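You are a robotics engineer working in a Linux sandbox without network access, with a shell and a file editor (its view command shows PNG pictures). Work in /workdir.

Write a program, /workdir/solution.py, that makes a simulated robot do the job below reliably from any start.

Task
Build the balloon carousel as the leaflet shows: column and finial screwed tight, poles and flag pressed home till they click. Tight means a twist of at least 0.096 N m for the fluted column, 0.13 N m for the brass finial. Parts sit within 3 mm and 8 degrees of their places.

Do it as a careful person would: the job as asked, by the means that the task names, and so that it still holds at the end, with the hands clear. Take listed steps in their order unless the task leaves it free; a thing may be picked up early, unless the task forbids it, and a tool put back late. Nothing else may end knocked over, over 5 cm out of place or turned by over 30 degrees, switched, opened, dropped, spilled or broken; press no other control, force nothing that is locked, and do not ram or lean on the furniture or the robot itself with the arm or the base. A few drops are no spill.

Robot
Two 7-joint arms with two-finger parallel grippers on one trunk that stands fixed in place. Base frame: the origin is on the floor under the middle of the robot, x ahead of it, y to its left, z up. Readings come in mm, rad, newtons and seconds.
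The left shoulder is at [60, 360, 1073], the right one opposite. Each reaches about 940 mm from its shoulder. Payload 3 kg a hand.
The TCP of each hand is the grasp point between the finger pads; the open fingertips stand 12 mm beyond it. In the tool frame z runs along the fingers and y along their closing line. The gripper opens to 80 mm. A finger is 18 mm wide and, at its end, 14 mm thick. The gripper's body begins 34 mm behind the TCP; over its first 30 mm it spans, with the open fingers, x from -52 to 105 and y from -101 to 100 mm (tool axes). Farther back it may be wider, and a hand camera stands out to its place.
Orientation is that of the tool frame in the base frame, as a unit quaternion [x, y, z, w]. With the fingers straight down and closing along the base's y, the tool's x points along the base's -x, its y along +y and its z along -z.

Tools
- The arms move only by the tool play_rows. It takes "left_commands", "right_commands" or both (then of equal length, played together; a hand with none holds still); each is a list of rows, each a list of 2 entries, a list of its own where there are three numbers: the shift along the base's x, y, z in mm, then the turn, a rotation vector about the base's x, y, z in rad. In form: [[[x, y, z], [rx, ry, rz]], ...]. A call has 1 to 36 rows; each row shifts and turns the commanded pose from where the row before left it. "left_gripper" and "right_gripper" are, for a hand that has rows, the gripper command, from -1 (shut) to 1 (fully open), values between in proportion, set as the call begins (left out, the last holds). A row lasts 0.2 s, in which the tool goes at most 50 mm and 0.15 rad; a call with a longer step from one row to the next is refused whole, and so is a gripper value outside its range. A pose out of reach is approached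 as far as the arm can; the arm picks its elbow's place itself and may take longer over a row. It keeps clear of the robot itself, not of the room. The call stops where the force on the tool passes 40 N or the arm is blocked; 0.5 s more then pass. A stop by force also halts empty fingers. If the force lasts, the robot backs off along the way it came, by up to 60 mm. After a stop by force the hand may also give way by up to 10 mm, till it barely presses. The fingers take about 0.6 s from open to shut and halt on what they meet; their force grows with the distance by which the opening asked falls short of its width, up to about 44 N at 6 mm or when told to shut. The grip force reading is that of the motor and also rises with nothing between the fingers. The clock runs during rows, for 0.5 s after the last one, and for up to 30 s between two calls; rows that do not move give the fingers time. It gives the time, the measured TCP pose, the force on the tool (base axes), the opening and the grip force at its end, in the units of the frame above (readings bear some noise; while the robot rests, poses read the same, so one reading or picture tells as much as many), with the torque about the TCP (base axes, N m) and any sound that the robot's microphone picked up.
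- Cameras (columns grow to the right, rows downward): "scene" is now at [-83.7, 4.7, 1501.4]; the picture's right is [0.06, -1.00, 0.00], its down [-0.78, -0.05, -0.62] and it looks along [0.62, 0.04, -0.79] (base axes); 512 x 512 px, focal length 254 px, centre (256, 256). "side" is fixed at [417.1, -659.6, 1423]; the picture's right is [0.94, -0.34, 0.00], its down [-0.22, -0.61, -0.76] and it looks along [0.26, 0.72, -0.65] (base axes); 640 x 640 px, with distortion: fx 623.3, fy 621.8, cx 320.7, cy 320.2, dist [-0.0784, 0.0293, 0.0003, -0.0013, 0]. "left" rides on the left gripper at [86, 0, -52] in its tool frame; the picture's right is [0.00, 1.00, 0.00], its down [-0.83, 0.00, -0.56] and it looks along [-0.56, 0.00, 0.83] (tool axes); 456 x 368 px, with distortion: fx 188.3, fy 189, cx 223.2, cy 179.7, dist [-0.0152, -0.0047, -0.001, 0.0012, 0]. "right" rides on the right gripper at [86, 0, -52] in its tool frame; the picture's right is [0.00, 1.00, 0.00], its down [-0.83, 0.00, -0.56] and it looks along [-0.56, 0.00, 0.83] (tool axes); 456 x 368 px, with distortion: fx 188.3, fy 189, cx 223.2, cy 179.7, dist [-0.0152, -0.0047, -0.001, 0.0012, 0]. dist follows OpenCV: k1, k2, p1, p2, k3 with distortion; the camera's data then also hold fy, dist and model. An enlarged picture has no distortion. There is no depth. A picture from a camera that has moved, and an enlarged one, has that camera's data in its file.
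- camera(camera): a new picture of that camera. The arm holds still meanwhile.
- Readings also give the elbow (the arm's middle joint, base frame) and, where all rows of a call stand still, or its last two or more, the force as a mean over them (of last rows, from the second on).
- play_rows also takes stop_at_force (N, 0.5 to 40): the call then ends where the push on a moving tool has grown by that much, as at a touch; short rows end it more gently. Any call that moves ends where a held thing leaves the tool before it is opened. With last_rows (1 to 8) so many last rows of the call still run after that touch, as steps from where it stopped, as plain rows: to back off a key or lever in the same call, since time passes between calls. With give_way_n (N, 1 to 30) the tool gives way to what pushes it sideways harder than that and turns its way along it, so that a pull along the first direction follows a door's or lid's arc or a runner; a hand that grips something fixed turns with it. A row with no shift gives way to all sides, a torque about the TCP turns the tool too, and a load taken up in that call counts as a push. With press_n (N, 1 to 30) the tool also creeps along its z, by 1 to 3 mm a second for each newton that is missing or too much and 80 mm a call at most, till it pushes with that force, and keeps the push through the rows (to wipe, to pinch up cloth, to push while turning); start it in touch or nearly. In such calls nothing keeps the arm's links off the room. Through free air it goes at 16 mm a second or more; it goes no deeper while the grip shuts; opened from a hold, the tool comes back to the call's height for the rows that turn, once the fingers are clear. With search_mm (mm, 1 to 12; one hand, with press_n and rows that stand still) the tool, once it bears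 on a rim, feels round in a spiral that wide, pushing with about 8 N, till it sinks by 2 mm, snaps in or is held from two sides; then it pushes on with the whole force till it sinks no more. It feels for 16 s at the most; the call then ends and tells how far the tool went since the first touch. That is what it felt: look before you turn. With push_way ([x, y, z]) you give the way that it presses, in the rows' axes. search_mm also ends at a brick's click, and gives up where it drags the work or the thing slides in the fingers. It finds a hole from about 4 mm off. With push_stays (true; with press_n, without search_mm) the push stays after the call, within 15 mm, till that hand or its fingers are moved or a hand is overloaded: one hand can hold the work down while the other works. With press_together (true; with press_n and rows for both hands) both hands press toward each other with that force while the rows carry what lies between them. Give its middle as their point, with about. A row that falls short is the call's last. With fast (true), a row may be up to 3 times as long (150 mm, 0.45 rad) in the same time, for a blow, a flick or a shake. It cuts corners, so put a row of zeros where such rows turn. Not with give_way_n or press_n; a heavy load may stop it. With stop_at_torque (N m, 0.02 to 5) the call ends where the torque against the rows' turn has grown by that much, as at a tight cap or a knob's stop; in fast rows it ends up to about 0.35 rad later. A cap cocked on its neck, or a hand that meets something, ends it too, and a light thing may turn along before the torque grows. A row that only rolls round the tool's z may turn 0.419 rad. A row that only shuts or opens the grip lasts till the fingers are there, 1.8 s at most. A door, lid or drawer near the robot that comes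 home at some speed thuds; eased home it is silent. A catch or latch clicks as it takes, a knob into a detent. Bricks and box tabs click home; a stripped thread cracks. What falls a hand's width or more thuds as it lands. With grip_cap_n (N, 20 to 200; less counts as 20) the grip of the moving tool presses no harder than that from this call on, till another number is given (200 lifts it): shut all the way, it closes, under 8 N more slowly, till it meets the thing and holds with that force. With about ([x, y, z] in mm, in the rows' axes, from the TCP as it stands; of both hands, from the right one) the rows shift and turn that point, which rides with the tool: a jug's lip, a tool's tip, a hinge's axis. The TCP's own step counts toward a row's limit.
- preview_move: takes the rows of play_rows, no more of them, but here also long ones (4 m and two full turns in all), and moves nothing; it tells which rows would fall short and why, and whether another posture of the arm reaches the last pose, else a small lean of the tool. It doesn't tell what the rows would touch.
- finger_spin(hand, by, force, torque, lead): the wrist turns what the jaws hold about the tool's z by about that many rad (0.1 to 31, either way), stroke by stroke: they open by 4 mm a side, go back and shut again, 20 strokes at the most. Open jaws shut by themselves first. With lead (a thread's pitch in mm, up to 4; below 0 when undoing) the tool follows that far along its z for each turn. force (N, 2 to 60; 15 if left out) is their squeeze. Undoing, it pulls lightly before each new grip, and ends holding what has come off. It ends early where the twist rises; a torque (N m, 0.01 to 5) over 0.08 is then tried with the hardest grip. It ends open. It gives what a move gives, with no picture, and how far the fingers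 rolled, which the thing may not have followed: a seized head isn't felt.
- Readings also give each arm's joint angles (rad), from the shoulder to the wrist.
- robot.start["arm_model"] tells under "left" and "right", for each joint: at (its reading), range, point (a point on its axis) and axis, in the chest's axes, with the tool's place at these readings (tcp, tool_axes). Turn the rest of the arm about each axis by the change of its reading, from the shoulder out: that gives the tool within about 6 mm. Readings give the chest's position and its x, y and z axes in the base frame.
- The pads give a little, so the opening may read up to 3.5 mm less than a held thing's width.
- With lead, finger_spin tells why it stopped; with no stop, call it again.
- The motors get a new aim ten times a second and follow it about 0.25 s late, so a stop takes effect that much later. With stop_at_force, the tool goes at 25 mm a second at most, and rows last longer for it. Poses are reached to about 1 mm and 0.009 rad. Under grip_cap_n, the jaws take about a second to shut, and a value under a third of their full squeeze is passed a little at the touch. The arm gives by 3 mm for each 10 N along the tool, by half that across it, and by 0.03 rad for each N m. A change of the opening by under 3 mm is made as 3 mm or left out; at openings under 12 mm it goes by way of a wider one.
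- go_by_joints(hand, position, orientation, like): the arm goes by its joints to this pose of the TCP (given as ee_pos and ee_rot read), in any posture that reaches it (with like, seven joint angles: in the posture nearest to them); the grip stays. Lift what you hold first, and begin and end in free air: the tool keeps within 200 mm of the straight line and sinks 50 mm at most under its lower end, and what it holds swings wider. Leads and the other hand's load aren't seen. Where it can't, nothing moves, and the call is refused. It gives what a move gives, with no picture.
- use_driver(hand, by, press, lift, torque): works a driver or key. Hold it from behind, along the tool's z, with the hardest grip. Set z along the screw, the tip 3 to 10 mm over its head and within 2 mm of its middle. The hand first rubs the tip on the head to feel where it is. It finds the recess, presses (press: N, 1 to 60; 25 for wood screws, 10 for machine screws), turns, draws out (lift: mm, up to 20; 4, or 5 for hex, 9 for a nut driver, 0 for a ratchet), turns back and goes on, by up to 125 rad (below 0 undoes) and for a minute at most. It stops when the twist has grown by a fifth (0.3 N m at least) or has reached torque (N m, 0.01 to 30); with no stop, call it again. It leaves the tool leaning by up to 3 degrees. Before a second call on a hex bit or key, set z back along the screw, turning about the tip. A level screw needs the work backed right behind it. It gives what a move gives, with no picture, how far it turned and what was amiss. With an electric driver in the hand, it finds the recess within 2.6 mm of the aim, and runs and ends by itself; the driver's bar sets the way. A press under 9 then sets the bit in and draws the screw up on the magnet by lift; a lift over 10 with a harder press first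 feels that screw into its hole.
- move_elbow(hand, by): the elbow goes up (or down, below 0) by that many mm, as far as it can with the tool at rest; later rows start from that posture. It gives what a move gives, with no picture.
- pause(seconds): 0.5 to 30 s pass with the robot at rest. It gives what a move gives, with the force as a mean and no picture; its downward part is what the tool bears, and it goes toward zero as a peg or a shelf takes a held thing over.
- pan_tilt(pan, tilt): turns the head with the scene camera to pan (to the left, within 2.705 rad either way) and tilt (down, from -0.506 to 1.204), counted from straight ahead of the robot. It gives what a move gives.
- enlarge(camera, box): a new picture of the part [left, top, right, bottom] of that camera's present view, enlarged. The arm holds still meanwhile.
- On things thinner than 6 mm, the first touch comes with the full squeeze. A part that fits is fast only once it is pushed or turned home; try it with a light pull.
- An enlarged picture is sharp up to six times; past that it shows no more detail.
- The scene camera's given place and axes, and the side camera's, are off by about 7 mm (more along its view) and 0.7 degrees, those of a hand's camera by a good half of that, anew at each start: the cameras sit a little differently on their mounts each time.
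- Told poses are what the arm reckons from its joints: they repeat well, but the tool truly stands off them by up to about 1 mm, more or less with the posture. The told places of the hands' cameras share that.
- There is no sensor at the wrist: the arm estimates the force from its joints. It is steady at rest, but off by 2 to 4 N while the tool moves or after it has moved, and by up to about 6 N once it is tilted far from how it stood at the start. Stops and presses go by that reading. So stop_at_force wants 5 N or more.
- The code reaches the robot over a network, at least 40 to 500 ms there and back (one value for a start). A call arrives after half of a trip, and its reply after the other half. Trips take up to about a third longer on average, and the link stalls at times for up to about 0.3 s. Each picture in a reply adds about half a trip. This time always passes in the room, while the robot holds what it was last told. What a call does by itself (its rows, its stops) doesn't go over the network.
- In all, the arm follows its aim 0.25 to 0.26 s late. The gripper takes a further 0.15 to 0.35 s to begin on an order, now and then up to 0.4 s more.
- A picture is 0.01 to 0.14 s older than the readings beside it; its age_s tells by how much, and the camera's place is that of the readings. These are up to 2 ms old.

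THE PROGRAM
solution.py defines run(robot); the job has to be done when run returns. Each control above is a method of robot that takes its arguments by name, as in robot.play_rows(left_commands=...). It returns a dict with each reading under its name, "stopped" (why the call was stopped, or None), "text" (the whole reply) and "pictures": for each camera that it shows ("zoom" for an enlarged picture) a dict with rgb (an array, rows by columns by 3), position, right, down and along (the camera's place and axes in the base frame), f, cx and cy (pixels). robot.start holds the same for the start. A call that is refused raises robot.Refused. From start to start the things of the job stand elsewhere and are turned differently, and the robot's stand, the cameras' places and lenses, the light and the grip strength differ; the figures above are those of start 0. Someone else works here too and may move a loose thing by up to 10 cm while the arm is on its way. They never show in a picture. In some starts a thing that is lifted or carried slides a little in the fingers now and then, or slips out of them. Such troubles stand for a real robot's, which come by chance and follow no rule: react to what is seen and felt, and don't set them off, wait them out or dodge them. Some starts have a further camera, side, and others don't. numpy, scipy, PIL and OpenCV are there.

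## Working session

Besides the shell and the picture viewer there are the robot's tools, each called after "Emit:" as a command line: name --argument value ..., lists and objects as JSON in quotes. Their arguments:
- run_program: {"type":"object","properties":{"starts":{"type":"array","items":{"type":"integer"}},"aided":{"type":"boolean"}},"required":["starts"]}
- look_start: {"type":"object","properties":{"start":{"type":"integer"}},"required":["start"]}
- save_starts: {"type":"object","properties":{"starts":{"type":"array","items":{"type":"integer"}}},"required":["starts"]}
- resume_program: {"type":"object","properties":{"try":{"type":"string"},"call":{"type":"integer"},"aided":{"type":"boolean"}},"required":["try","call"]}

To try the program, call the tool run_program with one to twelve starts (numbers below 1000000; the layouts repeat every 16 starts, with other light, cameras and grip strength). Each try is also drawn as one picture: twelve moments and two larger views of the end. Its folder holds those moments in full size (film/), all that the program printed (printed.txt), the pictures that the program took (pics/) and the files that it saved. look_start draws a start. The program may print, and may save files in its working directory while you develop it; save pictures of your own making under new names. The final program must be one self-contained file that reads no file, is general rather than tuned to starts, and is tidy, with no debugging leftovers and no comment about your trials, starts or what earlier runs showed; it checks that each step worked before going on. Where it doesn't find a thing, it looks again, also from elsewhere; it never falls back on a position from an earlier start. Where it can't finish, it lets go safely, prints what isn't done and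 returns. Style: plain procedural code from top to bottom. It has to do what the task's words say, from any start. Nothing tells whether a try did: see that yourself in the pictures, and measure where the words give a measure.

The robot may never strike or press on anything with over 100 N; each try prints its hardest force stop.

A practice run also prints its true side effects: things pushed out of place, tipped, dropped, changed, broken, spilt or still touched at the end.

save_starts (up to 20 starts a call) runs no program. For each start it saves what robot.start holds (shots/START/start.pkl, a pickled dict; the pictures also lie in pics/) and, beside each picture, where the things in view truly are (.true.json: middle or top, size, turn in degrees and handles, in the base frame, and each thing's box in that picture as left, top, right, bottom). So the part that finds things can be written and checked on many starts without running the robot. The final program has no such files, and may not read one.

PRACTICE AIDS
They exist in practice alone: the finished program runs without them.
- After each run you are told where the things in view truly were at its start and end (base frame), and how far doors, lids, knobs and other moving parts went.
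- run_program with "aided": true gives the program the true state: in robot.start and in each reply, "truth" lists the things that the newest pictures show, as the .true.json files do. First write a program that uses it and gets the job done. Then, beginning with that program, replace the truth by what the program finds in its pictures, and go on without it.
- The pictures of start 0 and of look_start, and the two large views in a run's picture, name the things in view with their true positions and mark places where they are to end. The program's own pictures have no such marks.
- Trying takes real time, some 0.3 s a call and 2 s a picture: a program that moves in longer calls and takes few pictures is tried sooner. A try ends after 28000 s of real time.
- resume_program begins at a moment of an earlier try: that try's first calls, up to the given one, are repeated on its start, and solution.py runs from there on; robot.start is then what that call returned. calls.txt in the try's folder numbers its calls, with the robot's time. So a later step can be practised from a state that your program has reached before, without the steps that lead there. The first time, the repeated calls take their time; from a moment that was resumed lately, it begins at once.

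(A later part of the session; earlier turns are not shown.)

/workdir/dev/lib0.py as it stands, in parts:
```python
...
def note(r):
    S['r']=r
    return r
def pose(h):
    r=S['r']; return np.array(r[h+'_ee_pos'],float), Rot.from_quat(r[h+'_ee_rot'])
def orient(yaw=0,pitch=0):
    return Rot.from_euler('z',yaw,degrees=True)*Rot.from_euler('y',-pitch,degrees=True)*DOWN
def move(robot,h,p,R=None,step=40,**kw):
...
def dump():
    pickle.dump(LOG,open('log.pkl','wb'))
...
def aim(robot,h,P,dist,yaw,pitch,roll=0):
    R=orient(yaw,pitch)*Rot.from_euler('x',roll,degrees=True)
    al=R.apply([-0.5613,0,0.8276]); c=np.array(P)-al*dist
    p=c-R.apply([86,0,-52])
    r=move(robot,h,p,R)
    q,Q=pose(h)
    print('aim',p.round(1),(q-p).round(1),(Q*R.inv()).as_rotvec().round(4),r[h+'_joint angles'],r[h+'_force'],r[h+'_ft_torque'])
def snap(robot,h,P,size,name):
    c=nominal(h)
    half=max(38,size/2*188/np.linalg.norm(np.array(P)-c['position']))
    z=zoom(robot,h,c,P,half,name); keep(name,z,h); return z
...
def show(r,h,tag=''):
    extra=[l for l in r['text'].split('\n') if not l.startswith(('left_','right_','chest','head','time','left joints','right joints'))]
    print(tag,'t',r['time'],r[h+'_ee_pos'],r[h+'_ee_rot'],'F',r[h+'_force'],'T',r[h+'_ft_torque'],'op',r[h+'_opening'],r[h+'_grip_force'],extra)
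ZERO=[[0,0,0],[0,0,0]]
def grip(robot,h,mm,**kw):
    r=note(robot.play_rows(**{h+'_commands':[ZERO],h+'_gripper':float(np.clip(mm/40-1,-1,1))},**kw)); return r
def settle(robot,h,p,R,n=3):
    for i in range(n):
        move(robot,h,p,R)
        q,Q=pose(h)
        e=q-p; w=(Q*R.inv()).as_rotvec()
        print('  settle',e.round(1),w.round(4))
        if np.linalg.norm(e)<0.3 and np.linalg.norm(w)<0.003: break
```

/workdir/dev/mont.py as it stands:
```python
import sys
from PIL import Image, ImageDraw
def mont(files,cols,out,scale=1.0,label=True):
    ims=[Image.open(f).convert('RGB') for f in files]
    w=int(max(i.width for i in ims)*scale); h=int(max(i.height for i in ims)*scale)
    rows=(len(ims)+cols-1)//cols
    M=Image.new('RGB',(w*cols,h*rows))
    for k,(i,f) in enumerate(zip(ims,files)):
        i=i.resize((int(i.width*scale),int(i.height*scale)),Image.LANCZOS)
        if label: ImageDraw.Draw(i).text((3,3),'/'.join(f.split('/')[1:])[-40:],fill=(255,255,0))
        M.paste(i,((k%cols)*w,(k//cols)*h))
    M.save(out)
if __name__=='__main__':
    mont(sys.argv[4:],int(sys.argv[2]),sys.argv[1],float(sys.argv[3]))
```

Emit:
run_program --starts '[10]' --aided true

```text
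start 10: the program ran to its end; ended at 28 s after 32 calls; force stops 0; side effects: cr column is still touched; picture: runs/005_start10/film.png
truly, at the start (base frame, mm): carousel base middle [697.0, -72.0, 747.0], turned 73.0 degrees; little balloon middle [553.0, -365.0, 745.0], turned -106.0 degrees; little balloon middle [658.0, 49.0, 745.0], turned 71.0 degrees; little balloon middle [760.0, -343.0, 745.0], turned 105.0 degrees; little balloon middle [677.0, -354.0, 745.0], turned -113.0 degrees; striped canopy middle [576.0, 174.0, 739.0], turned -42.0 degrees; fluted column middle [771.0, 199.0, 803.0], turned -66.0 degrees; brass pole middle [594.0, -214.0, 788.0], turned -87.0 degrees; brass pole middle [654.0, -211.0, 788.0], turned -87.0 degrees; brass pole middle [714.0, -208.0, 788.0], turned -87.0 degrees; brass pole middle [774.0, -204.0, 788.0], turned -87.0 degrees; brass finial middle [716.0, 205.0, 734.0], turned -23.0 degrees; little flag middle [696.0, 122.0, 725.0], turned 155.0 degrees; peg board middle [748.0, 249.0, 732.0], turned -66.0 degrees; carousel parts board middle [685.0, -241.0, 738.0], turned -87.0 degrees; straw hat brim middle [650.0, -530.0, 729.0], turned -78.0 degrees
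truly, at the end (base frame, mm): carousel base middle [697.0, -72.0, 747.0], turned 73.0 degrees; little balloon middle [553.0, -365.0, 745.0], turned -106.0 degrees; little balloon middle [658.0, 49.0, 745.0], turned 71.0 degrees; little balloon middle [760.0, -343.0, 745.0], turned 105.0 degrees; little balloon middle [677.0, -354.0, 745.0], turned -113.0 degrees; striped canopy middle [576.0, 174.0, 739.0], turned -42.0 degrees; fluted column middle [690.0, 37.0, 957.0], turned -132.0 degrees; brass pole middle [594.0, -214.0, 788.0], turned -87.0 degrees; brass pole middle [654.0, -211.0, 788.0], turned -87.0 degrees; brass pole middle [714.0, -208.0, 788.0], turned -87.0 degrees; brass pole middle [774.0, -204.0, 788.0], turned -87.0 degrees; brass finial middle [716.0, 205.0, 734.0], turned -23.0 degrees; little flag middle [696.0, 122.0, 725.0], turned 155.0 degrees; carousel parts board middle [685.0, -241.0, 738.0], turned -87.0 degrees; carousel leaflet middle [963.0, 67.0, 853.0], turned -86.0 degrees; peg board middle [748.0, 249.0, 732.0], turned -66.0 degrees
 T [0.01, -0.08, -0.01] op 80.1 0.2 []
[ 86.8    0.73 -52.6 ] [-0.5607  0.001   0.828 ] [ 1.7e-03  1.0e+00 -1.0e-04]
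pause t 4.6 [700.0, 150.3, 949.6] [0.001, 1.0, 0.0, 0.0] F [-1.0, -1.2, -0.8] T [0.0, -0.1, -0.01] op 80.1 0.0 []
[ 86.9    0.73 -52.6 ] [-0.5606  0.0011  0.828 ] [ 1.7e-03  1.0e+00 -1.0e-04]
  settle [0.1 0.1 0.6] [0. 0. 0.]
  settle [-0.2  0.1 -0.3] [0. 0. 0.]
  settle [-0.1  0.1 -0.2] [0. 0. 0.]
moved t 8.2 [771.5, 199.1, 930.3] [0.001, 1.0, -0.001, -0.001] F [-0.6, -1.0, -0.6] T [0.09, 0.05, -0.13] op 80.1 0.2 []
pause t 9.2 [771.1, 198.9, 929.8] [0.0, 1.0, 0.0, 0.0] F [-0.8, -1.1, -0.4] T [0.14, -0.03, -0.13] op 80.1 0.0 []
[ 86.8   0.9 -52.4] [-5.609e-01 -2.000e-04  8.278e-01] [-3.e-04  1.e+00  1.e-04]
pause t 10.4 [771.0, 199.1, 929.6] [0.0, 1.0, 0.0, 0.0] F [-0.7, -1.0, -0.3] T [0.13, -0.02, -0.12] op 80.1 0.1 []
[ 86.7   0.7 -52.5] [-5.608e-01 -2.000e-04  8.279e-01] [-2.e-04  1.e+00  1.e-04]
  settle [0.1 0.2 0.7] [0. 0. 0.]
  settle [-0.1 -1.  -0.1] [ 0.     0.    -0.002]
  settle [ 0.   0.2 -0.1] [0.    0.    0.008]
  settle [0.  0.1 0. ] [ 0.     0.    -0.002]
left hand would fall short: row 1 (row 1: the arm is stretched; short by 23.0 mm and 0.0 rad; no clear posture reaches the last pose from here; it does with the tool turned by [0.0, -0.524, 0.0] rad about the base axes) dict_keys(['stopped', 'text', 'left hand would fall short', 'truth', 'pictures'])
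  settle [0.2 0.1 0.4] [ 0.     0.    -0.002]
  settle [0.  0.3 0.1] [ 0.     0.    -0.002]
  settle [0.  0.3 0.2] [ 0.     0.    -0.002]
grip t 19.0 [771.0, 198.7, 847.7] [-0.003, 1.0, 0.001, 0.0] F [-1.0, 0.9, 0.3] T [-0.15, -0.07, 0.03] op 4.9 38.3 []
lift t 20.0 [770.6, 199.2, 899.8] [-0.003, 1.0, 0.0, -0.001] F [-0.9, 0.1, -1.9] T [0.05, 0.03, -0.08] op 4.9 38.4 []
lift t 21.6 [690.0, 60.8, 989.5] [-0.003, 1.0, 0.001, 0.0] F [-0.2, -0.2, -0.4] T [-0.02, 0.09, -0.09] op 4.9 37.8 []
aim [619.3 -62.4 907.8] [ 0.1  0.4 -0.2] [-0.0026 -0.0003 -0.0041] [0.358, 0.382, 0.072, 2.133, 2.073, 0.592, -2.524] [0.5, 0.4, -3.0] [0.06, -0.37, -0.02]
STOP stopped in row 10 (left hand): the arm was blocked (forearm on something outside); the commanded pose is now the measured one
tilt t 27.5 [690.2, 59.0, 995.1] [0.49, 0.831, -0.228, 0.131] F [0.9, 0.4, -0.6] T [-0.03, 0.08, -0.13] op 4.9 37.8 ['the left forearm leant on something, up to 24 N', 'stops so far: 1', 'stopped in row 10 (left hand): the arm was blocked (forearm on something outside); the commanded pose is now the measured one']
```

```bash
cd /workdir && cat runs/005*/printed.txt | cut -c1-600
```

```text
[{'name': 'carousel base', 'centre': [697.0, -72.0, 747.0], 'size': [136.0, 136.0, 54.0], 'yaw': 73.0, 'tilt': 0, 'foot_top_z': [720.0, 774.0]}, {'name': 'little balloon', 'centre': [553.0, -365.0, 745.0], 'size': [31.0, 31.0, 50.0], 'yaw': -106.0, 'tilt': 0, 'foot_top_z': [720.0, 770.0]}, {'name': 'little balloon', 'centre': [658.0, 49.0, 745.0], 'size': [31.0, 31.0, 50.0], 'yaw': 71.0, 'tilt': 0, 'foot_top_z': [720.0, 770.0]}, {'name': 'little balloon', 'centre': [760.0, -343.0, 745.0], 'size': [31.0, 31.0, 50.0], 'yaw': 105.0, 'tilt': 0, 'foot_top_z': [720.0, 770.0]}, {'name': 'little ballo
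moved t 2.4 [700.2, 149.9, 949.8] [0.0, 1.0, 0.001, -0.001] F [-1.3, -1.4, -1.0] T [0.02, -0.09, -0.12] op 80.1 0.0 []
pause t 3.4 [699.9, 150.3, 949.6] [0.001, 1.0, 0.0, 0.0] F [-0.9, -1.3, -0.7] T [0.01, -0.08, -0.01] op 80.1 0.2 []
[ 86.8    0.73 -52.6 ] [-0.5607  0.001   0.828 ] [ 1.7e-03  1.0e+00 -1.0e-04]
pause t 4.6 [700.0, 150.3, 949.6] [0.001, 1.0, 0.0, 0.0] F [-1.0, -1.2, -0.8] T [0.0, -0.1, -0.01] op 80.1 0.0 []
[ 86.9    0.73 -52.6 ] [-0.5606  0.0011  0.828 ] [ 1.7e-03  1.0e+00 -1.0e-04]
  settle [0.1 0.1 0.6] [0. 0. 0.]
  settle [-0.2  0.1 -0.3] [0. 0. 0.]
  settle [-0.1  0.1 -0.2] [0. 0. 0.]
moved t 8.2 [771.5, 199.1, 930.3] [0.001, 1.0, -0.001, -0.001] F [-0.6, -1.0, -0.6] T [0.09, 0.05, -0.13] op 80.1 0.2 []
pause t 9.2 [771.1, 198.9, 929.8] [0.0, 1.0, 0.0, 0.0] F [-0.8, -1.1, -0.4] T [0.14, -0.03, -0.13] op 80.1 0.0 []
[ 86.8   0.9 -52.4] [-5.609e-01 -2.000e-04  8.278e-01] [-3.e-04  1.e+00  1.e-04]
pause t 10.4 [771.0, 199.1, 929.6] [0.0, 1.0, 0.0, 0.0] F [-0.7, -1.0, -0.3] T [0.13, -0.02, -0.12] op 80.1 0.1 []
[ 86.7   0.7 -52.5] [-5.608e-01 -2.000e-04  8.279e-01] [-2.e-04  1.e+00  1.e-04]
  settle [0.1 0.2 0.7] [0. 0. 0.]
  settle [-0.1 -1.  -0.1] [ 0.     0.    -0.002]
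  settle [ 0.   0.2 -0.1] [0.    0.    0.008]
  settle [0.  0.1 0. ] [ 0.     0.    -0.002]
left hand would fall short: row 1 (row 1: the arm is stretched; short by 23.0 mm and 0.0 rad; no clear posture reaches the last pose from here; it does with the tool turned by [0.0, -0.524, 0.0] rad about the base axes) dict_keys(['stopped', 'text', 'left hand would fall short', 'truth', 'pictures'])
  settle [0.2 0.1 0.4] [ 0.     0.    -0.002]
  settle [0.  0.3 0.1] [ 0.     0.    -0.002]
  settle [0.  0.3 0.2] [ 0.     0.    -0.002]
grip t 19.0 [771.0, 198.7, 847.7] [-0.003, 1.0, 0.001, 0.0] F [-1.0, 0.9, 0.3] T [-0.15, -0.07, 0.03] op 4.9 38.3 []
lift t 20.0 [770.6, 199.2, 899.8] [-0.003, 1.0, 0.0, -0.001] F [-0.9, 0.1, -1.9] T [0.05, 0.03, -0.08] op 4.9 38.4 []
lift t 21.6 [690.0, 60.8, 989.5] [-0.003, 1.0, 0.001, 0.0] F [-0.2, -0.2, -0.4] T [-0.02, 0.09, -0.09] op 4.9 37.8 []
aim [619.3 -62.4 907.8] [ 0.1  0.4 -0.2] [-0.0026 -0.0003 -0.0041] [0.358, 0.382, 0.072, 2.133, 2.073, 0.592, -2.524] [0.5, 0.4, -3.0] [0.06, -0.37, -0.02]
STOP stopped in row 10 (left hand): the arm was blocked (forearm on something outside); the commanded pose is now the measured one
tilt t 27.5 [690.2, 59.0, 995.1] [0.49, 0.831, -0.228, 0.131] F [0.9, 0.4, -0.6] T [-0.03, 0.08, -0.13] op 4.9 37.8 ['the left forearm leant on something, up to 24 N', 'stops so far: 1', 'stopped in row 10 (left hand): the arm was blocked (forearm on something outside); the commanded pose is now the measured one']
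```

```bash
cd /workdir && python3 dev/mont.py /tmp/m.png 4 1 runs/005_start10/col_*.png
```

```text
(no output)
```

View /tmp/m.png

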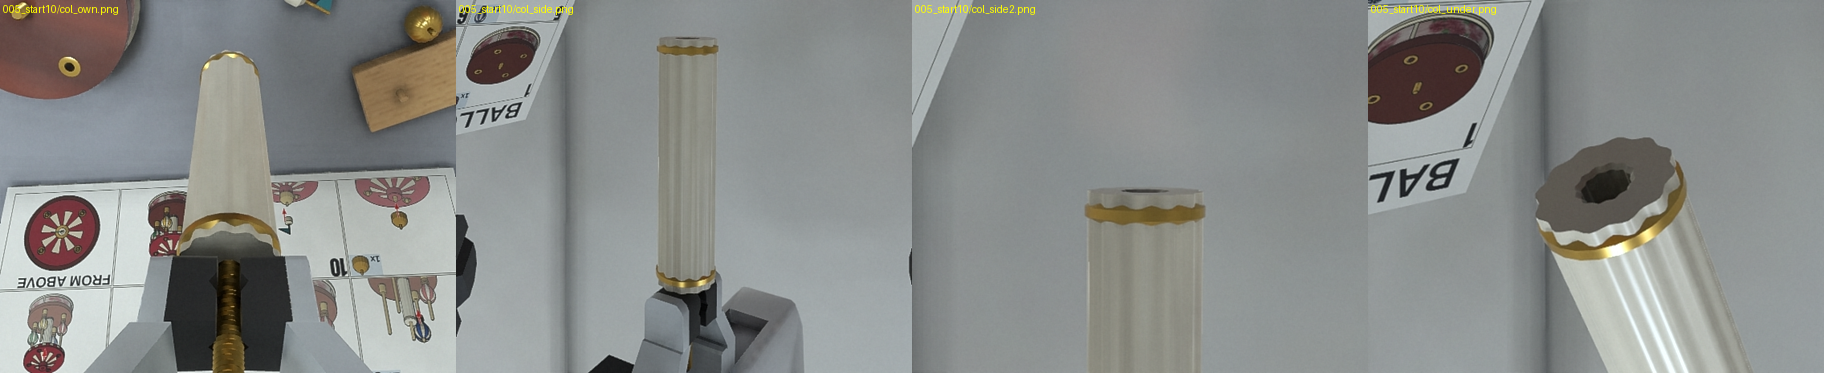

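View /workdir/runs/005_start10/film/11_28s.png

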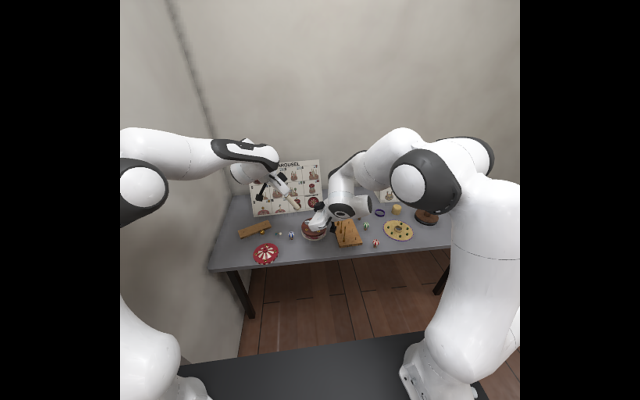

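```bash
cd /workdir && cat dev/lib0.py > solution.py; cat >> solution.py <<'E'
def tr(r,names):
    for t in r.get('truth',[]):
        if t['name'] in names: print('   ',t)
def run(robot):
    note(robot.start)
    h='left'
    R=orient(0,0)
    move(robot,h,[771,199,930],R)
    grip(robot,h,45)
    settle(robot,h,np.array([771,199,849]),R,2)
    r=grip(robot,h,0); show(r,h,'grip')
    r=move(robot,h,[771,199,900]); show(r,h,'lift')
    r=move(robot,h,[697,-72,905]); show(r,h,'lift')
    settle(robot,h,np.array([697,-72,893]),R)
    snap(robot,h,[697,-72,775],60,'c0')
    r=move(robot,h,[697,-72,873],step=2,stop_at_force=6); show(r,h,'touch')
    snap(robot,h,[697,-72,775],60,'c1')
    r=note(robot.play_rows(left_commands=[ZERO]*5,press_n=8)); show(r,h,'press')
    snap(robot,h,[697,-72,775],60,'c2')
    for i in range(3):
        r=note(robot.finger_spin(hand=h,by=9,force=30,torque=0.2,lead=1.25)); show(r,h,'spin')
        snap(robot,h,[697,-72,775],60,f'c{3+i}')
        tr(robot.camera(camera=h),['fluted column','carousel base'])
    dump()
E
```

```text
(no output)
```

Emit:
run_program --starts '[10]' --aided true

```text
start 10: the program ran to its end; ended at 129 s after 24 calls; force stops 0; side effects: none; picture: runs/006_start10/film.png
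truly, at the start (base frame, mm): carousel base middle [697.0, -72.0, 747.0], turned 73.0 degrees; little balloon middle [553.0, -365.0, 745.0], turned -106.0 degrees; little balloon middle [658.0, 49.0, 745.0], turned 71.0 degrees; little balloon middle [760.0, -343.0, 745.0], turned 105.0 degrees; little balloon middle [677.0, -354.0, 745.0], turned -113.0 degrees; striped canopy middle [576.0, 174.0, 739.0], turned -42.0 degrees; fluted column middle [771.0, 199.0, 803.0], turned -66.0 degrees; brass pole middle [594.0, -214.0, 788.0], turned -87.0 degrees; brass pole middle [654.0, -211.0, 788.0], turned -87.0 degrees; brass pole middle [714.0, -208.0, 788.0], turned -87.0 degrees; brass pole middle [774.0, -204.0, 788.0], turned -87.0 degrees; brass finial middle [716.0, 205.0, 734.0], turned -23.0 degrees; little flag middle [696.0, 122.0, 725.0], turned 155.0 degrees; peg board middle [748.0, 249.0, 732.0], turned -66.0 degrees; carousel parts board middle [685.0, -241.0, 738.0], turned -87.0 degrees; straw hat brim middle [650.0, -530.0, 729.0], turned -78.0 degrees
truly, at the end (base frame, mm): carousel base middle [701.0, -76.0, 747.0], turned 34.0 degrees; little balloon middle [553.0, -365.0, 745.0], turned -106.0 degrees; little balloon middle [658.0, 49.0, 745.0], turned 71.0 degrees; little balloon middle [760.0, -343.0, 745.0], turned 105.0 degrees; little balloon middle [677.0, -354.0, 745.0], turned -113.0 degrees; striped canopy middle [576.0, 174.0, 739.0], turned -42.0 degrees; fluted column middle [701.0, -76.0, 832.0], turned -93.0 degrees; brass pole middle [594.0, -214.0, 788.0], turned -87.0 degrees; brass pole middle [654.0, -211.0, 788.0], turned -87.0 degrees; brass pole middle [714.0, -208.0, 788.0], turned -87.0 degrees; brass pole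 middle [774.0, -204.0, 788.0], turned -87.0 degrees; brass finial middle [716.0, 205.0, 734.0], turned -23.0 degrees; little flag middle [696.0, 122.0, 725.0], turned 155.0 degrees; carousel parts board middle [685.0, -241.0, 738.0], turned -87.0 degrees; carousel leaflet middle [963.0, 67.0, 853.0], turned -86.0 degrees; peg board middle [748.0, 249.0, 732.0], turned -66.0 degrees
0.1  0.6] [ 0.     0.    -0.002]
  settle [ 0.1  0.1 -0.8] [ 0.     0.002 -0.002]
grip t 5.9 [771.1, 199.1, 848.1] [-0.002, 1.0, 0.0, -0.001] F [-0.2, 2.7, -0.4] T [-0.16, 0.03, 0.12] op 4.9 38.5 []
lift t 6.8 [770.6, 199.2, 899.5] [-0.002, 1.0, 0.0, 0.0] F [0.0, 0.7, -2.2] T [-0.17, 0.02, 0.01] op 4.9 38.1 []
lift t 9.0 [696.9, -70.8, 906.0] [-0.004, 1.0, 0.001, 0.002] F [-1.1, 0.5, -0.4] T [-0.02, -0.07, -0.03] op 4.9 37.9 []
  settle [-0.1 -0.9  0.3] [-0.002 -0.004 -0.004]
  settle [ 0.2  0.2 -0.3] [ 0.     0.008 -0.004]
  settle [ 0.   0.2 -0.7] [-0.002 -0.002  0.004]
STOP stopped in row 10 (left hand): the force on the tool changed by as much as was asked; the commanded pose now lies on the row's line, as far along as the tool got
touch t 14.1 [697.6, -72.2, 879.8] [-0.002, 1.0, -0.001, 0.0] F [-0.1, 1.2, 0.3] T [-0.28, 0.03, 0.06] op 4.9 37.7 ["stopped in row 10 (left hand): the force on the tool changed by as much as was asked; the commanded pose now lies on the row's line, as far along as the tool got"]
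press t 15.9 [697.6, -72.2, 879.8] [-0.003, 1.0, -0.001, 0.001] F [0.0, 2.2, 7.5] T [-0.25, 0.11, 0.07] op 4.9 38.0 []
spin t 46.0 [697.2, -72.3, 878.7] [0.978, 0.21, 0.0, -0.001] F [0.2, -0.7, -0.3] T [0.0, 0.11, -0.09] op 11.9 0.0 ['fingers rolled: 9.006', 'strokes: 4']
    {'name': 'carousel base', 'centre': [697.0, -72.0, 747.0], 'size': [136.0, 136.0, 54.0], 'yaw': 73.0, 'tilt': 0, 'foot_top_z': [720.0, 774.0]}
    {'name': 'fluted column', 'centre': [697.0, -72.0, 834.0], 'size': [24.0, 24.0, 139.0], 'yaw': 136.0, 'tilt': 0, 'foot_top_z': [764.0, 903.0]}
spin t 84.9 [697.6, -72.0, 876.1] [0.913, 0.408, 0.001, 0.002] F [-0.5, 1.1, -0.8] T [-0.2, -0.03, -0.05] op 11.9 0.0 ['fingers rolled: 9.006', 'strokes: 4']
    {'name': 'carousel base', 'centre': [697.0, -72.0, 747.0], 'size': [136.0, 136.0, 54.0], 'yaw': 72.0, 'tilt': 0, 'foot_top_z': [720.0, 774.0]}
    {'name': 'fluted column', 'centre': [697.0, -72.0, 832.0], 'size': [24.0, 24.0, 139.0], 'yaw': -20.0, 'tilt': 0, 'foot_top_z': [762.0, 901.0]}
spin t 128.6 [698.7, -74.4, 876.7] [0.809, 0.587, 0.004, -0.001] F [-1.1, 0.0, -0.4] T [0.02, -0.08, -0.04] op 11.9 0.1 ['fingers rolled: 9.006', 'strokes: 5']
    {'name': 'carousel base', 'centre': [701.0, -76.0, 747.0], 'size': [136.0, 136.0, 54.0], 'yaw': 34.0, 'tilt': 0, 'foot_top_z': [720.0, 774.0]}
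    {'name': 'fluted column', 'centre': [701.0, -76.0, 832.0], 'size': [24.0, 24.0, 139.0], 'yaw': -93.0, 'tilt': 0, 'foot_top_z': [762.0, 901.0]}
```

```bash
cd /workdir && cat runs/006*/printed.txt | cut -c1-700; python3 dev/mont.py /tmp/m.png 3 1 runs/006_start10/c?.png
```

```text
  settle [ 0.2 -0.1  0.6] [ 0.     0.    -0.002]
  settle [ 0.1  0.1 -0.8] [ 0.     0.002 -0.002]
grip t 5.9 [771.1, 199.1, 848.1] [-0.002, 1.0, 0.0, -0.001] F [-0.2, 2.7, -0.4] T [-0.16, 0.03, 0.12] op 4.9 38.5 []
lift t 6.8 [770.6, 199.2, 899.5] [-0.002, 1.0, 0.0, 0.0] F [0.0, 0.7, -2.2] T [-0.17, 0.02, 0.01] op 4.9 38.1 []
lift t 9.0 [696.9, -70.8, 906.0] [-0.004, 1.0, 0.001, 0.002] F [-1.1, 0.5, -0.4] T [-0.02, -0.07, -0.03] op 4.9 37.9 []
  settle [-0.1 -0.9  0.3] [-0.002 -0.004 -0.004]
  settle [ 0.2  0.2 -0.3] [ 0.     0.008 -0.004]
  settle [ 0.   0.2 -0.7] [-0.002 -0.002  0.004]
STOP stopped in row 10 (left hand): the force on the tool changed by as much as was asked; the commanded pose now lies on the row's line, as far along as the tool got
touch t 14.1 [697.6, -72.2, 879.8] [-0.002, 1.0, -0.001, 0.0] F [-0.1, 1.2, 0.3] T [-0.28, 0.03, 0.06] op 4.9 37.7 ["stopped in row 10 (left hand): the force on the tool changed by as much as was asked; the commanded pose now lies on the row's line, as far along as the tool got"]
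press t 15.9 [697.6, -72.2, 879.8] [-0.003, 1.0, -0.001, 0.001] F [0.0, 2.2, 7.5] T [-0.25, 0.11, 0.07] op 4.9 38.0 []
spin t 46.0 [697.2, -72.3, 878.7] [0.978, 0.21, 0.0, -0.001] F [0.2, -0.7, -0.3] T [0.0, 0.11, -0.09] op 11.9 0.0 ['fingers rolled: 9.006', 'strokes: 4']
    {'name': 'carousel base', 'centre': [697.0, -72.0, 747.0], 'size': [136.0, 136.0, 54.0], 'yaw': 73.0, 'tilt': 0, 'foot_top_z': [720.0, 774.0]}
    {'name': 'fluted column', 'centre': [697.0, -72.0, 834.0], 'size': [24.0, 24.0, 139.0], 'yaw': 136.0, 'tilt': 0, 'foot_top_z': [764.0, 903.0]}
spin t 84.9 [697.6, -72.0, 876.1] [0.913, 0.408, 0.001, 0.002] F [-0.5, 1.1, -0.8] T [-0.2, -0.03, -0.05] op 11.9 0.0 ['fingers rolled: 9.006', 'strokes: 4']
    {'name': 'carousel base', 'centre': [697.0, -72.0, 747.0], 'size': [136.0, 136.0, 54.0], 'yaw': 72.0, 'tilt': 0, 'foot_top_z': [720.0, 774.0]}
    {'name': 'fluted column', 'centre': [697.0, -72.0, 832.0], 'size': [24.0, 24.0, 139.0], 'yaw': -20.0, 'tilt': 0, 'foot_top_z': [762.0, 901.0]}
spin t 128.6 [698.7, -74.4, 876.7] [0.809, 0.587, 0.004, -0.001] F [-1.1, 0.0, -0.4] T [0.02, -0.08, -0.04] op 11.9 0.1 ['fingers rolled: 9.006', 'strokes: 5']
    {'name': 'carousel base', 'centre': [701.0, -76.0, 747.0], 'size': [136.0, 136.0, 54.0], 'yaw': 34.0, 'tilt': 0, 'foot_top_z': [720.0, 774.0]}
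    {'name': 'fluted column', 'centre': [701.0, -76.0, 832.0], 'size': [24.0, 24.0, 139.0], 'yaw': -93.0, 'tilt': 0, 'foot_top_z': [762.0, 901.0]}
```

View /tmp/m.png

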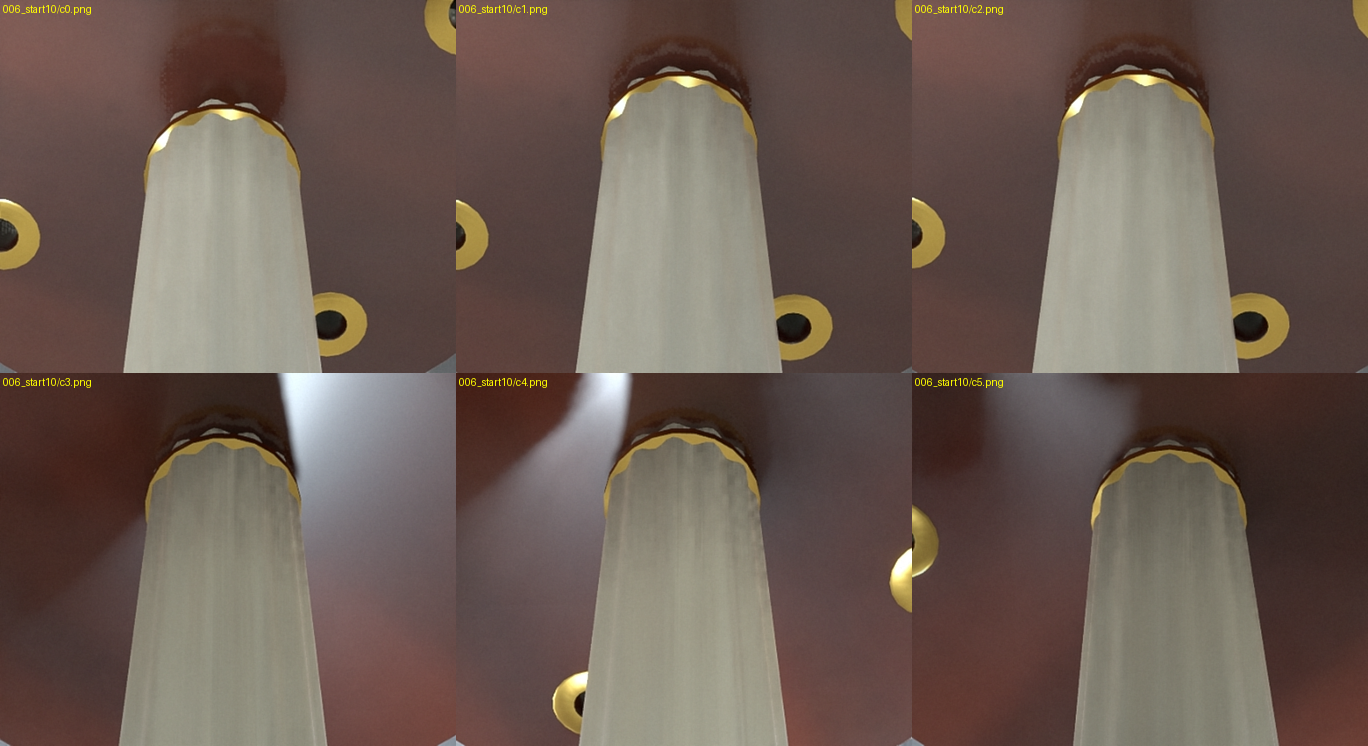

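```bash
cd /workdir && cat runs/006*/calls.txt | tr '\n' ';'; cat >> dev/lib0.py <<'E'
def tr(r,names):
    for t in r.get('truth',[]):
        if t['name'] in names: print('   ',t['name'],t['centre'],t['yaw'],t['tilt'],t['foot_top_z'])
def yaws(robot,h,names=('fluted column','carousel base','brass finial')):
    r=robot.camera(camera=h)
    return {t['name'][-6:]:(t['yaw'],t['centre']) for t in r['truth'] if t['name'] in names and t['centre'][2]>740}
E
cat dev/lib0.py > solution.py; cat >> solution.py <<'E'
def run(robot):
    note(robot.pause(seconds=0.5))
    h='left'
    grip(robot,h,45)
    move(robot,h,[697.3,-72,876],orient(-90))
    move(robot,h,[697.3,-72,876],orient(10))
    settle(robot,h,np.array([697.3,-72,867]),orient(10),2)
    r=grip(robot,h,0); show(r,h,'grip')
    r=note(robot.play_rows(left_commands=[ZERO]*8,press_n=25)); show(r,h,'press')
    for i in range(22):
        r=note(robot.play_rows(left_commands=[[[0,0,0],[0,0,-0.03]]]*4,press_n=25)); show(r,h,'turn')
        print('    ',Rot.from_quat(r['left_ee_rot']).as_euler('zyx',degrees=True).round(1),yaws(robot,h))
E
```

```text
1 1.4 s play_rows;2 2.6 s play_rows;3 3.7 s play_rows;4 4.5 s play_rows;5 5.9 s play_rows;6 6.8 s play_rows;7 9.0 s play_rows;8 9.8 s play_rows;9 10.5 s play_rows;10 11.3 s play_rows;11 11.4 s enlarge;12 14.1 s play_rows;13 14.2 s enlarge;14 15.9 s play_rows;15 15.9 s enlarge;16 46.0 s finger_spin;17 46.0 s enlarge;18 46.2 s camera;19 84.9 s finger_spin;20 85.0 s enlarge;21 85.2 s camera;22 128.6 s finger_spin;23 128.7 s enlarge;24 128.9 s camera;
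```

Emit:
resume_program --try "006_start10" --call 21 --aided true

```text
start 10: the program ran to its end; ended at 130 s after 52 calls; force stops 0; side effects: cr column is still touched; picture: runs/007_start10/film.png
truly, at the start (base frame, mm): carousel base middle [697.0, -72.0, 747.0], turned 73.0 degrees; little balloon middle [553.0, -365.0, 745.0], turned -106.0 degrees; little balloon middle [658.0, 49.0, 745.0], turned 71.0 degrees; little balloon middle [760.0, -343.0, 745.0], turned 105.0 degrees; little balloon middle [677.0, -354.0, 745.0], turned -113.0 degrees; striped canopy middle [576.0, 174.0, 739.0], turned -42.0 degrees; fluted column middle [771.0, 199.0, 803.0], turned -66.0 degrees; brass pole middle [594.0, -214.0, 788.0], turned -87.0 degrees; brass pole middle [654.0, -211.0, 788.0], turned -87.0 degrees; brass pole middle [714.0, -208.0, 788.0], turned -87.0 degrees; brass pole middle [774.0, -204.0, 788.0], turned -87.0 degrees; brass finial middle [716.0, 205.0, 734.0], turned -23.0 degrees; little flag middle [696.0, 122.0, 725.0], turned 155.0 degrees; peg board middle [748.0, 249.0, 732.0], turned -66.0 degrees; carousel parts board middle [685.0, -241.0, 738.0], turned -87.0 degrees; straw hat brim middle [650.0, -530.0, 729.0], turned -78.0 degrees
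truly, at the end (base frame, mm): carousel base middle [699.0, -71.0, 747.0], turned 70.0 degrees; little balloon middle [553.0, -365.0, 745.0], turned -106.0 degrees; little balloon middle [658.0, 49.0, 745.0], turned 71.0 degrees; little balloon middle [760.0, -343.0, 745.0], turned 105.0 degrees; little balloon middle [677.0, -354.0, 745.0], turned -113.0 degrees; striped canopy middle [576.0, 174.0, 739.0], turned -42.0 degrees; fluted column middle [699.0, -71.0, 832.0], turned -69.0 degrees; brass pole middle [594.0, -214.0, 788.0], turned -87.0 degrees; brass pole middle [654.0, -211.0, 788.0], turned -87.0 degrees; brass pole middle [714.0, -208.0, 788.0], turned -87.0 degrees; brass pole middle [774.0, -204.0, 788.0], turned -87.0 degrees; brass finial middle [716.0, 205.0, 734.0], turned -23.0 degrees; little flag middle [696.0, 122.0, 725.0], turned 155.0 degrees; carousel parts board middle [685.0, -241.0, 738.0], turned -87.0 degrees; carousel leaflet middle [963.0, 67.0, 853.0], turned -86.0 degrees; peg board middle [748.0, 249.0, 732.0], turned -66.0 degrees
-3.6, -0.3, 24.5] T [0.05, 0.1, 0.33] op 22.8 38.2 []
     [-108.1    0.6  179.3] {'l base': (72.0, [698.0, -72.0, 747.0]), 'column': (-67.0, [698.0, -72.0, 832.0])}
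turn t 116.9 [698.3, -74.2, 866.7] [0.635, 0.772, -0.002, 0.008] F [-2.8, 0.1, 25.5] T [0.02, 0.12, 0.19] op 22.4 38.2 []
     [-101.1    0.6  179.2] {'l base': (72.0, [698.0, -72.0, 747.0]), 'column': (-67.0, [698.0, -72.0, 832.0])}
turn t 118.3 [698.1, -74.4, 866.8] [0.677, 0.736, -0.001, 0.009] F [-6.0, 1.5, 25.3] T [0.01, -0.04, 0.42] op 22.4 38.2 []
     [-94.8   0.7 179.2] {'l base': (72.0, [698.0, -72.0, 747.0]), 'column': (-67.0, [698.0, -72.0, 832.0])}
turn t 119.8 [697.9, -74.4, 866.8] [0.72, 0.694, -0.001, 0.009] F [-5.9, -0.9, 26.1] T [0.0, 0.1, 0.45] op 22.8 38.5 []
     [-87.9   0.6 179.2] {'l base': (72.0, [698.0, -72.0, 747.0]), 'column': (-67.0, [698.0, -72.0, 832.0])}
turn t 121.3 [697.6, -74.4, 866.8] [0.762, 0.648, 0.0, 0.007] F [-5.5, 1.0, 25.3] T [-0.14, 0.19, 0.31] op 22.8 38.2 []
     [-80.8   0.5 179.4] {'l base': (72.0, [698.0, -72.0, 747.0]), 'column': (-67.0, [698.0, -72.0, 832.0])}
turn t 122.7 [697.3, -74.2, 866.8] [0.801, 0.599, 0.001, 0.006] F [-7.4, 2.2, 25.0] T [0.01, 0.03, 0.25] op 22.8 38.5 []
     [-73.6   0.5 179.5] {'l base': (72.0, [698.0, -72.0, 747.0]), 'column': (-67.0, [698.0, -72.0, 832.0])}
turn t 124.2 [697.1, -74.2, 866.8] [0.832, 0.554, 0.0, 0.005] F [-9.9, 1.2, 25.5] T [-0.02, 0.08, 0.45] op 22.4 38.1 []
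     [-67.3   0.3 179.5] {'l base': (72.0, [698.0, -72.0, 747.0]), 'column': (-67.0, [698.0, -72.0, 832.0])}
turn t 125.7 [697.4, -73.2, 866.9] [0.863, 0.505, 0.001, 0.004] F [-6.2, 4.4, 24.1] T [-0.04, 0.17, 0.59] op 22.8 37.7 []
     [-60.7   0.3 179.7] {'l base': (71.0, [698.0, -71.0, 747.0]), 'column': (-68.0, [698.0, -71.0, 832.0])}
turn t 127.1 [697.2, -73.2, 866.9] [0.893, 0.449, -0.001, 0.004] F [-10.7, 6.6, 25.3] T [-0.11, 0.04, 0.46] op 22.8 37.3 []
     [-5.340e+01  1.000e-01  1.795e+02] {'l base': (71.0, [698.0, -71.0, 747.0]), 'column': (-69.0, [699.0, -71.0, 832.0])}
turn t 128.6 [697.2, -72.3, 866.9] [0.919, 0.394, 0.002, 0.003] F [-8.1, 4.7, 24.8] T [0.16, 0.27, 0.34] op 22.8 37.8 []
     [-46.4   0.3 179.8] {'l base': (70.0, [699.0, -71.0, 747.0]), 'column': (-69.0, [699.0, -71.0, 832.0])}
turn t 130.1 [697.0, -72.2, 866.9] [0.942, 0.336, 0.0, 0.003] F [-10.8, 4.6, 25.3] T [0.23, 0.1, 0.2] op 22.8 37.7 []
     [-3.930e+01  1.000e-01  1.797e+02] {'l base': (70.0, [699.0, -71.0, 747.0]), 'column': (-69.0, [699.0, -71.0, 832.0])}
```

```bash
cd /workdir && cat runs/007*/printed.txt | cut -c1-300
```

```text
  settle [ 0.  -0.4  0.1] [-0.002  -0.0002 -0.0023]
  settle [-0.1 -0.3 -0.1] [-0.002  -0.0002 -0.0023]
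grip t 95.8 [697.3, -72.3, 866.9] [-0.089, 0.996, -0.001, 0.0] F [-0.1, -0.9, 1.9] T [0.03, -0.12, -0.07] op 22.8 38.1 []
press t 98.0 [697.4, -72.3, 866.9] [-0.088, 0.996, -0.001, 0.002] F [-9.2, 4.0, 25.3] T [0.21, 0.11, -0.08] op 22.8 38.2 []
turn t 99.3 [697.4, -72.3, 866.8] [-0.03, 1.0, -0.002, 0.003] F [-8.0, 4.0, 26.4] T [0.21, 0.31, -0.04] op 22.8 37.9 []
     [176.6   0.4 179.8] {'l base': (72.0, [697.0, -72.0, 747.0]), 'column': (-27.0, [697.0, -72.0, 832.0])}
turn t 100.8 [697.4, -72.3, 866.8] [0.031, 1.0, -0.002, 0.002] F [-8.5, 4.5, 25.8] T [0.28, 0.25, 0.05] op 22.8 37.6 []
     [-176.4    0.2  179.8] {'l base': (72.0, [697.0, -72.0, 747.0]), 'column': (-34.0, [698.0, -72.0, 832.0])}
turn t 102.2 [697.4, -72.3, 866.8] [0.092, 0.996, -0.002, 0.002] F [-8.1, 3.7, 24.1] T [-0.04, 0.27, -0.04] op 22.8 38.2 []
     [-169.4    0.2  179.8] {'l base': (72.0, [697.0, -72.0, 747.0]), 'column': (-41.0, [698.0, -72.0, 832.0])}
turn t 103.7 [697.4, -72.2, 866.7] [0.15, 0.989, -0.002, 0.003] F [-5.1, 1.9, 23.5] T [0.03, 0.34, -0.04] op 22.8 38.0 []
     [-162.8    0.3  179.7] {'l base': (72.0, [697.0, -72.0, 747.0]), 'column': (-47.0, [698.0, -72.0, 832.0])}
turn t 105.2 [697.6, -72.3, 866.7] [0.208, 0.978, -0.002, 0.003] F [-10.0, 5.9, 25.0] T [-0.29, -0.02, -0.02] op 22.8 38.4 []
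     [-156.     0.3  179.7] {'l base': (72.0, [697.0, -72.0, 747.0]), 'column': (-54.0, [698.0, -72.0, 832.0])}
turn t 106.7 [697.6, -72.3, 866.7] [0.266, 0.964, -0.003, 0.003] F [-5.7, 5.7, 26.8] T [-0.08, 0.33, 0.1] op 22.8 38.4 []
     [-149.1    0.2  179.6] {'l base': (72.0, [698.0, -72.0, 747.0]), 'column': (-61.0, [698.0, -72.0, 832.0])}
turn t 108.1 [697.7, -72.3, 866.7] [0.321, 0.947, -0.002, 0.005] F [-7.3, 6.2, 25.5] T [-0.24, 0.19, 0.26] op 22.8 38.2 []
     [-142.5    0.5  179.6] {'l base': (72.0, [698.0, -72.0, 747.0]), 'column': (-67.0, [698.0, -72.0, 832.0])}
turn t 109.6 [698.4, -73.0, 866.7] [0.376, 0.926, -0.003, 0.01] F [-5.3, 4.6, 23.6] T [-0.37, 0.01, 0.15] op 22.8 38.1 []
     [-135.8    0.9  179.2] {'l base': (72.0, [698.0, -72.0, 747.0]), 'column': (-67.0, [698.0, -72.0, 832.0])}
turn t 111.0 [698.6, -73.3, 866.7] [0.43, 0.903, -0.004, 0.011] F [-5.8, 3.6, 23.1] T [-0.13, 0.02, 0.25] op 22.4 37.8 []
     [-129.1    0.9  179. ] {'l base': (72.0, [698.0, -72.0, 747.0]), 'column': (-67.0, [698.0, -72.0, 832.0])}
turn t 112.5 [698.8, -73.7, 866.7] [0.482, 0.876, -0.004, 0.01] F [-6.0, 1.2, 24.6] T [-0.19, 0.09, 0.43] op 22.8 37.8 []
     [-122.4    0.8  179. ] {'l base': (72.0, [698.0, -72.0, 747.0]), 'column': (-67.0, [698.0, -72.0, 832.0])}
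turn t 114.0 [698.7, -74.0, 866.7] [0.534, 0.846, -0.005, 0.011] F [-3.2, -0.2, 24.4] T [-0.07, 0.1, 0.44] op 22.8 38.5 []
     [-115.5    0.8  178.8] {'l base': (72.0, [698.0, -72.0, 747.0]), 'column': (-67.0, [698.0, -72.0, 832.0])}
turn t 115.4 [698.5, -74.0, 866.7] [0.587, 0.81, -0.002, 0.008] F [-3.6, -0.3, 24.5] T [0.05, 0.1, 0.33] op 22.8 38.2 []
     [-108.1    0.6  179.3] {'l base': (72.0, [698.0, -72.0, 747.0]), 'column': (-67.0, [698.0, -72.0, 832.0])}
turn t 116.9 [698.3, -74.2, 866.7] [0.635, 0.772, -0.002, 0.008] F [-2.8, 0.1, 25.5] T [0.02, 0.12, 0.19] op 22.4 38.2 []
     [-101.1    0.6  179.2] {'l base': (72.0, [698.0, -72.0, 747.0]), 'column': (-67.0, [698.0, -72.0, 832.0])}
turn t 118.3 [698.1, -74.4, 866.8] [0.677, 0.736, -0.001, 0.009] F [-6.0, 1.5, 25.3] T [0.01, -0.04, 0.42] op 22.4 38.2 []
     [-94.8   0.7 179.2] {'l base': (72.0, [698.0, -72.0, 747.0]), 'column': (-67.0, [698.0, -72.0, 832.0])}
turn t 119.8 [697.9, -74.4, 866.8] [0.72, 0.694, -0.001, 0.009] F [-5.9, -0.9, 26.1] T [0.0, 0.1, 0.45] op 22.8 38.5 []
     [-87.9   0.6 179.2] {'l base': (72.0, [698.0, -72.0, 747.0]), 'column': (-67.0, [698.0, -72.0, 832.0])}
turn t 121.3 [697.6, -74.4, 866.8] [0.762, 0.648, 0.0, 0.007] F [-5.5, 1.0, 25.3] T [-0.14, 0.19, 0.31] op 22.8 38.2 []
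     [-80.8   0.5 179.4] {'l base': (72.0, [698.0, -72.0, 747.0]), 'column': (-67.0, [698.0, -72.0, 832.0])}
turn t 122.7 [697.3, -74.2, 866.8] [0.801, 0.599, 0.001, 0.006] F [-7.4, 2.2, 25.0] T [0.01, 0.03, 0.25] op 22.8 38.5 []
     [-73.6   0.5 179.5] {'l base': (72.0, [698.0, -72.0, 747.0]), 'column': (-67.0, [698.0, -72.0, 832.0])}
turn t 124.2 [697.1, -74.2, 866.8] [0.832, 0.554, 0.0, 0.005] F [-9.9, 1.2, 25.5] T [-0.02, 0.08, 0.45] op 22.4 38.1 []
     [-67.3   0.3 179.5] {'l base': (72.0, [698.0, -72.0, 747.0]), 'column': (-67.0, [698.0, -72.0, 832.0])}
turn t 125.7 [697.4, -73.2, 866.9] [0.863, 0.505, 0.001, 0.004] F [-6.2, 4.4, 24.1] T [-0.04, 0.17, 0.59] op 22.8 37.7 []
     [-60.7   0.3 179.7] {'l base': (71.0, [698.0, -71.0, 747.0]), 'column': (-68.0, [698.0, -71.0, 832.0])}
turn t 127.1 [697.2, -73.2, 866.9] [0.893, 0.449, -0.001, 0.004] F [-10.7, 6.6, 25.3] T [-0.11, 0.04, 0.46] op 22.8 37.3 []
     [-5.340e+01  1.000e-01  1.795e+02] {'l base': (71.0, [698.0, -71.0, 747.0]), 'column': (-69.0, [699.0, -71.0, 832.0])}
turn t 128.6 [697.2, -72.3, 866.9] [0.919, 0.394, 0.002, 0.003] F [-8.1, 4.7, 24.8] T [0.16, 0.27, 0.34] op 22.8 37.8 []
     [-46.4   0.3 179.8] {'l base': (70.0, [699.0, -71.0, 747.0]), 'column': (-69.0, [699.0, -71.0, 832.0])}
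turn t 130.1 [697.0, -72.2, 866.9] [0.942, 0.336, 0.0, 0.003] F [-10.8, 4.6, 25.3] T [0.23, 0.1, 0.2] op 22.8 37.7 []
     [-3.930e+01  1.000e-01  1.797e+02] {'l base': (70.0, [699.0, -71.0, 747.0]), 'column': (-69.0, [699.0, -71.0, 832.0])}
```

```bash
cd /workdir && cat dev/lib0.py > solution.py; cat >> solution.py <<'E'
def run(robot):
    note(robot.pause(seconds=0.5))
    h='left'
    grip(robot,h,45)
    move(robot,h,pose(h)[0]+[0,0,80])
    move(robot,h,[620,200,1000],orient(0))
    h='right'
    B=np.array([699,-71]); 
    for k,P in enumerate([[594,-214],[654,-211],[714,-208],[774,-204]]):
        a=np.radians(70+45+90*k); H=B+46*np.array([np.cos(a),np.sin(a)])
        R=orient(0)
        move(robot,h,[*P,900],R); grip(robot,h,30)
        settle(robot,h,np.array([*P,846]),R,2)
        r=grip(robot,h,0); show(r,h,'grip')
        r=move(robot,h,[*P,900]); show(r,h,'lift')
        if k==0:
            move(robot,h,[600,-100,1080])
            Q=np.array([600,-100,1080-119])
            aim(robot,'left',Q+[0,0,60],230,-50,56)
            snap(robot,'left',Q+[0,0,60],180,'p_side'); snap(robot,'left',Q+[0,0,12],60,'p_side2')
            snap(robot,h,Q+[0,0,12],60,'p_own'); snap(robot,h,Q+[0,0,60],150,'p_own2')
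            move(robot,'left',[620,200,1000],orient(0))
        move(robot,h,[*pose(h)[0][:2],1030])
        R=orient([25,25+90,25,25-90+0][k] if k!=3 else 115)
        move(robot,h,[*H,1030],R)
        settle(robot,h,np.array([*H,886]),R,2)
        snap(robot,h,[*H,765],60,f'p{k}_0')
        if k==0:
            for i in range(22):
                r=note(robot.play_rows(right_commands=[[[0,0,-1.2],[0,0,0]]])); show(r,h,'step')
                if r['right_force'][2]>32: break
        else:
            r=move(robot,h,[*H,865],step=2,stop_at_force=6); show(r,h,'touch')
            r=note(robot.play_rows(right_commands=[ZERO]*8,press_n=28)); show(r,h,'press')
        snap(robot,h,[*H,765],60,f'p{k}_1')
        r=grip(robot,h,30)
        move(robot,h,[*H,950])
        tr(robot.camera(camera='scene'),['brass pole','carousel base'])
    dump()
E
```

```text
(no output)
```

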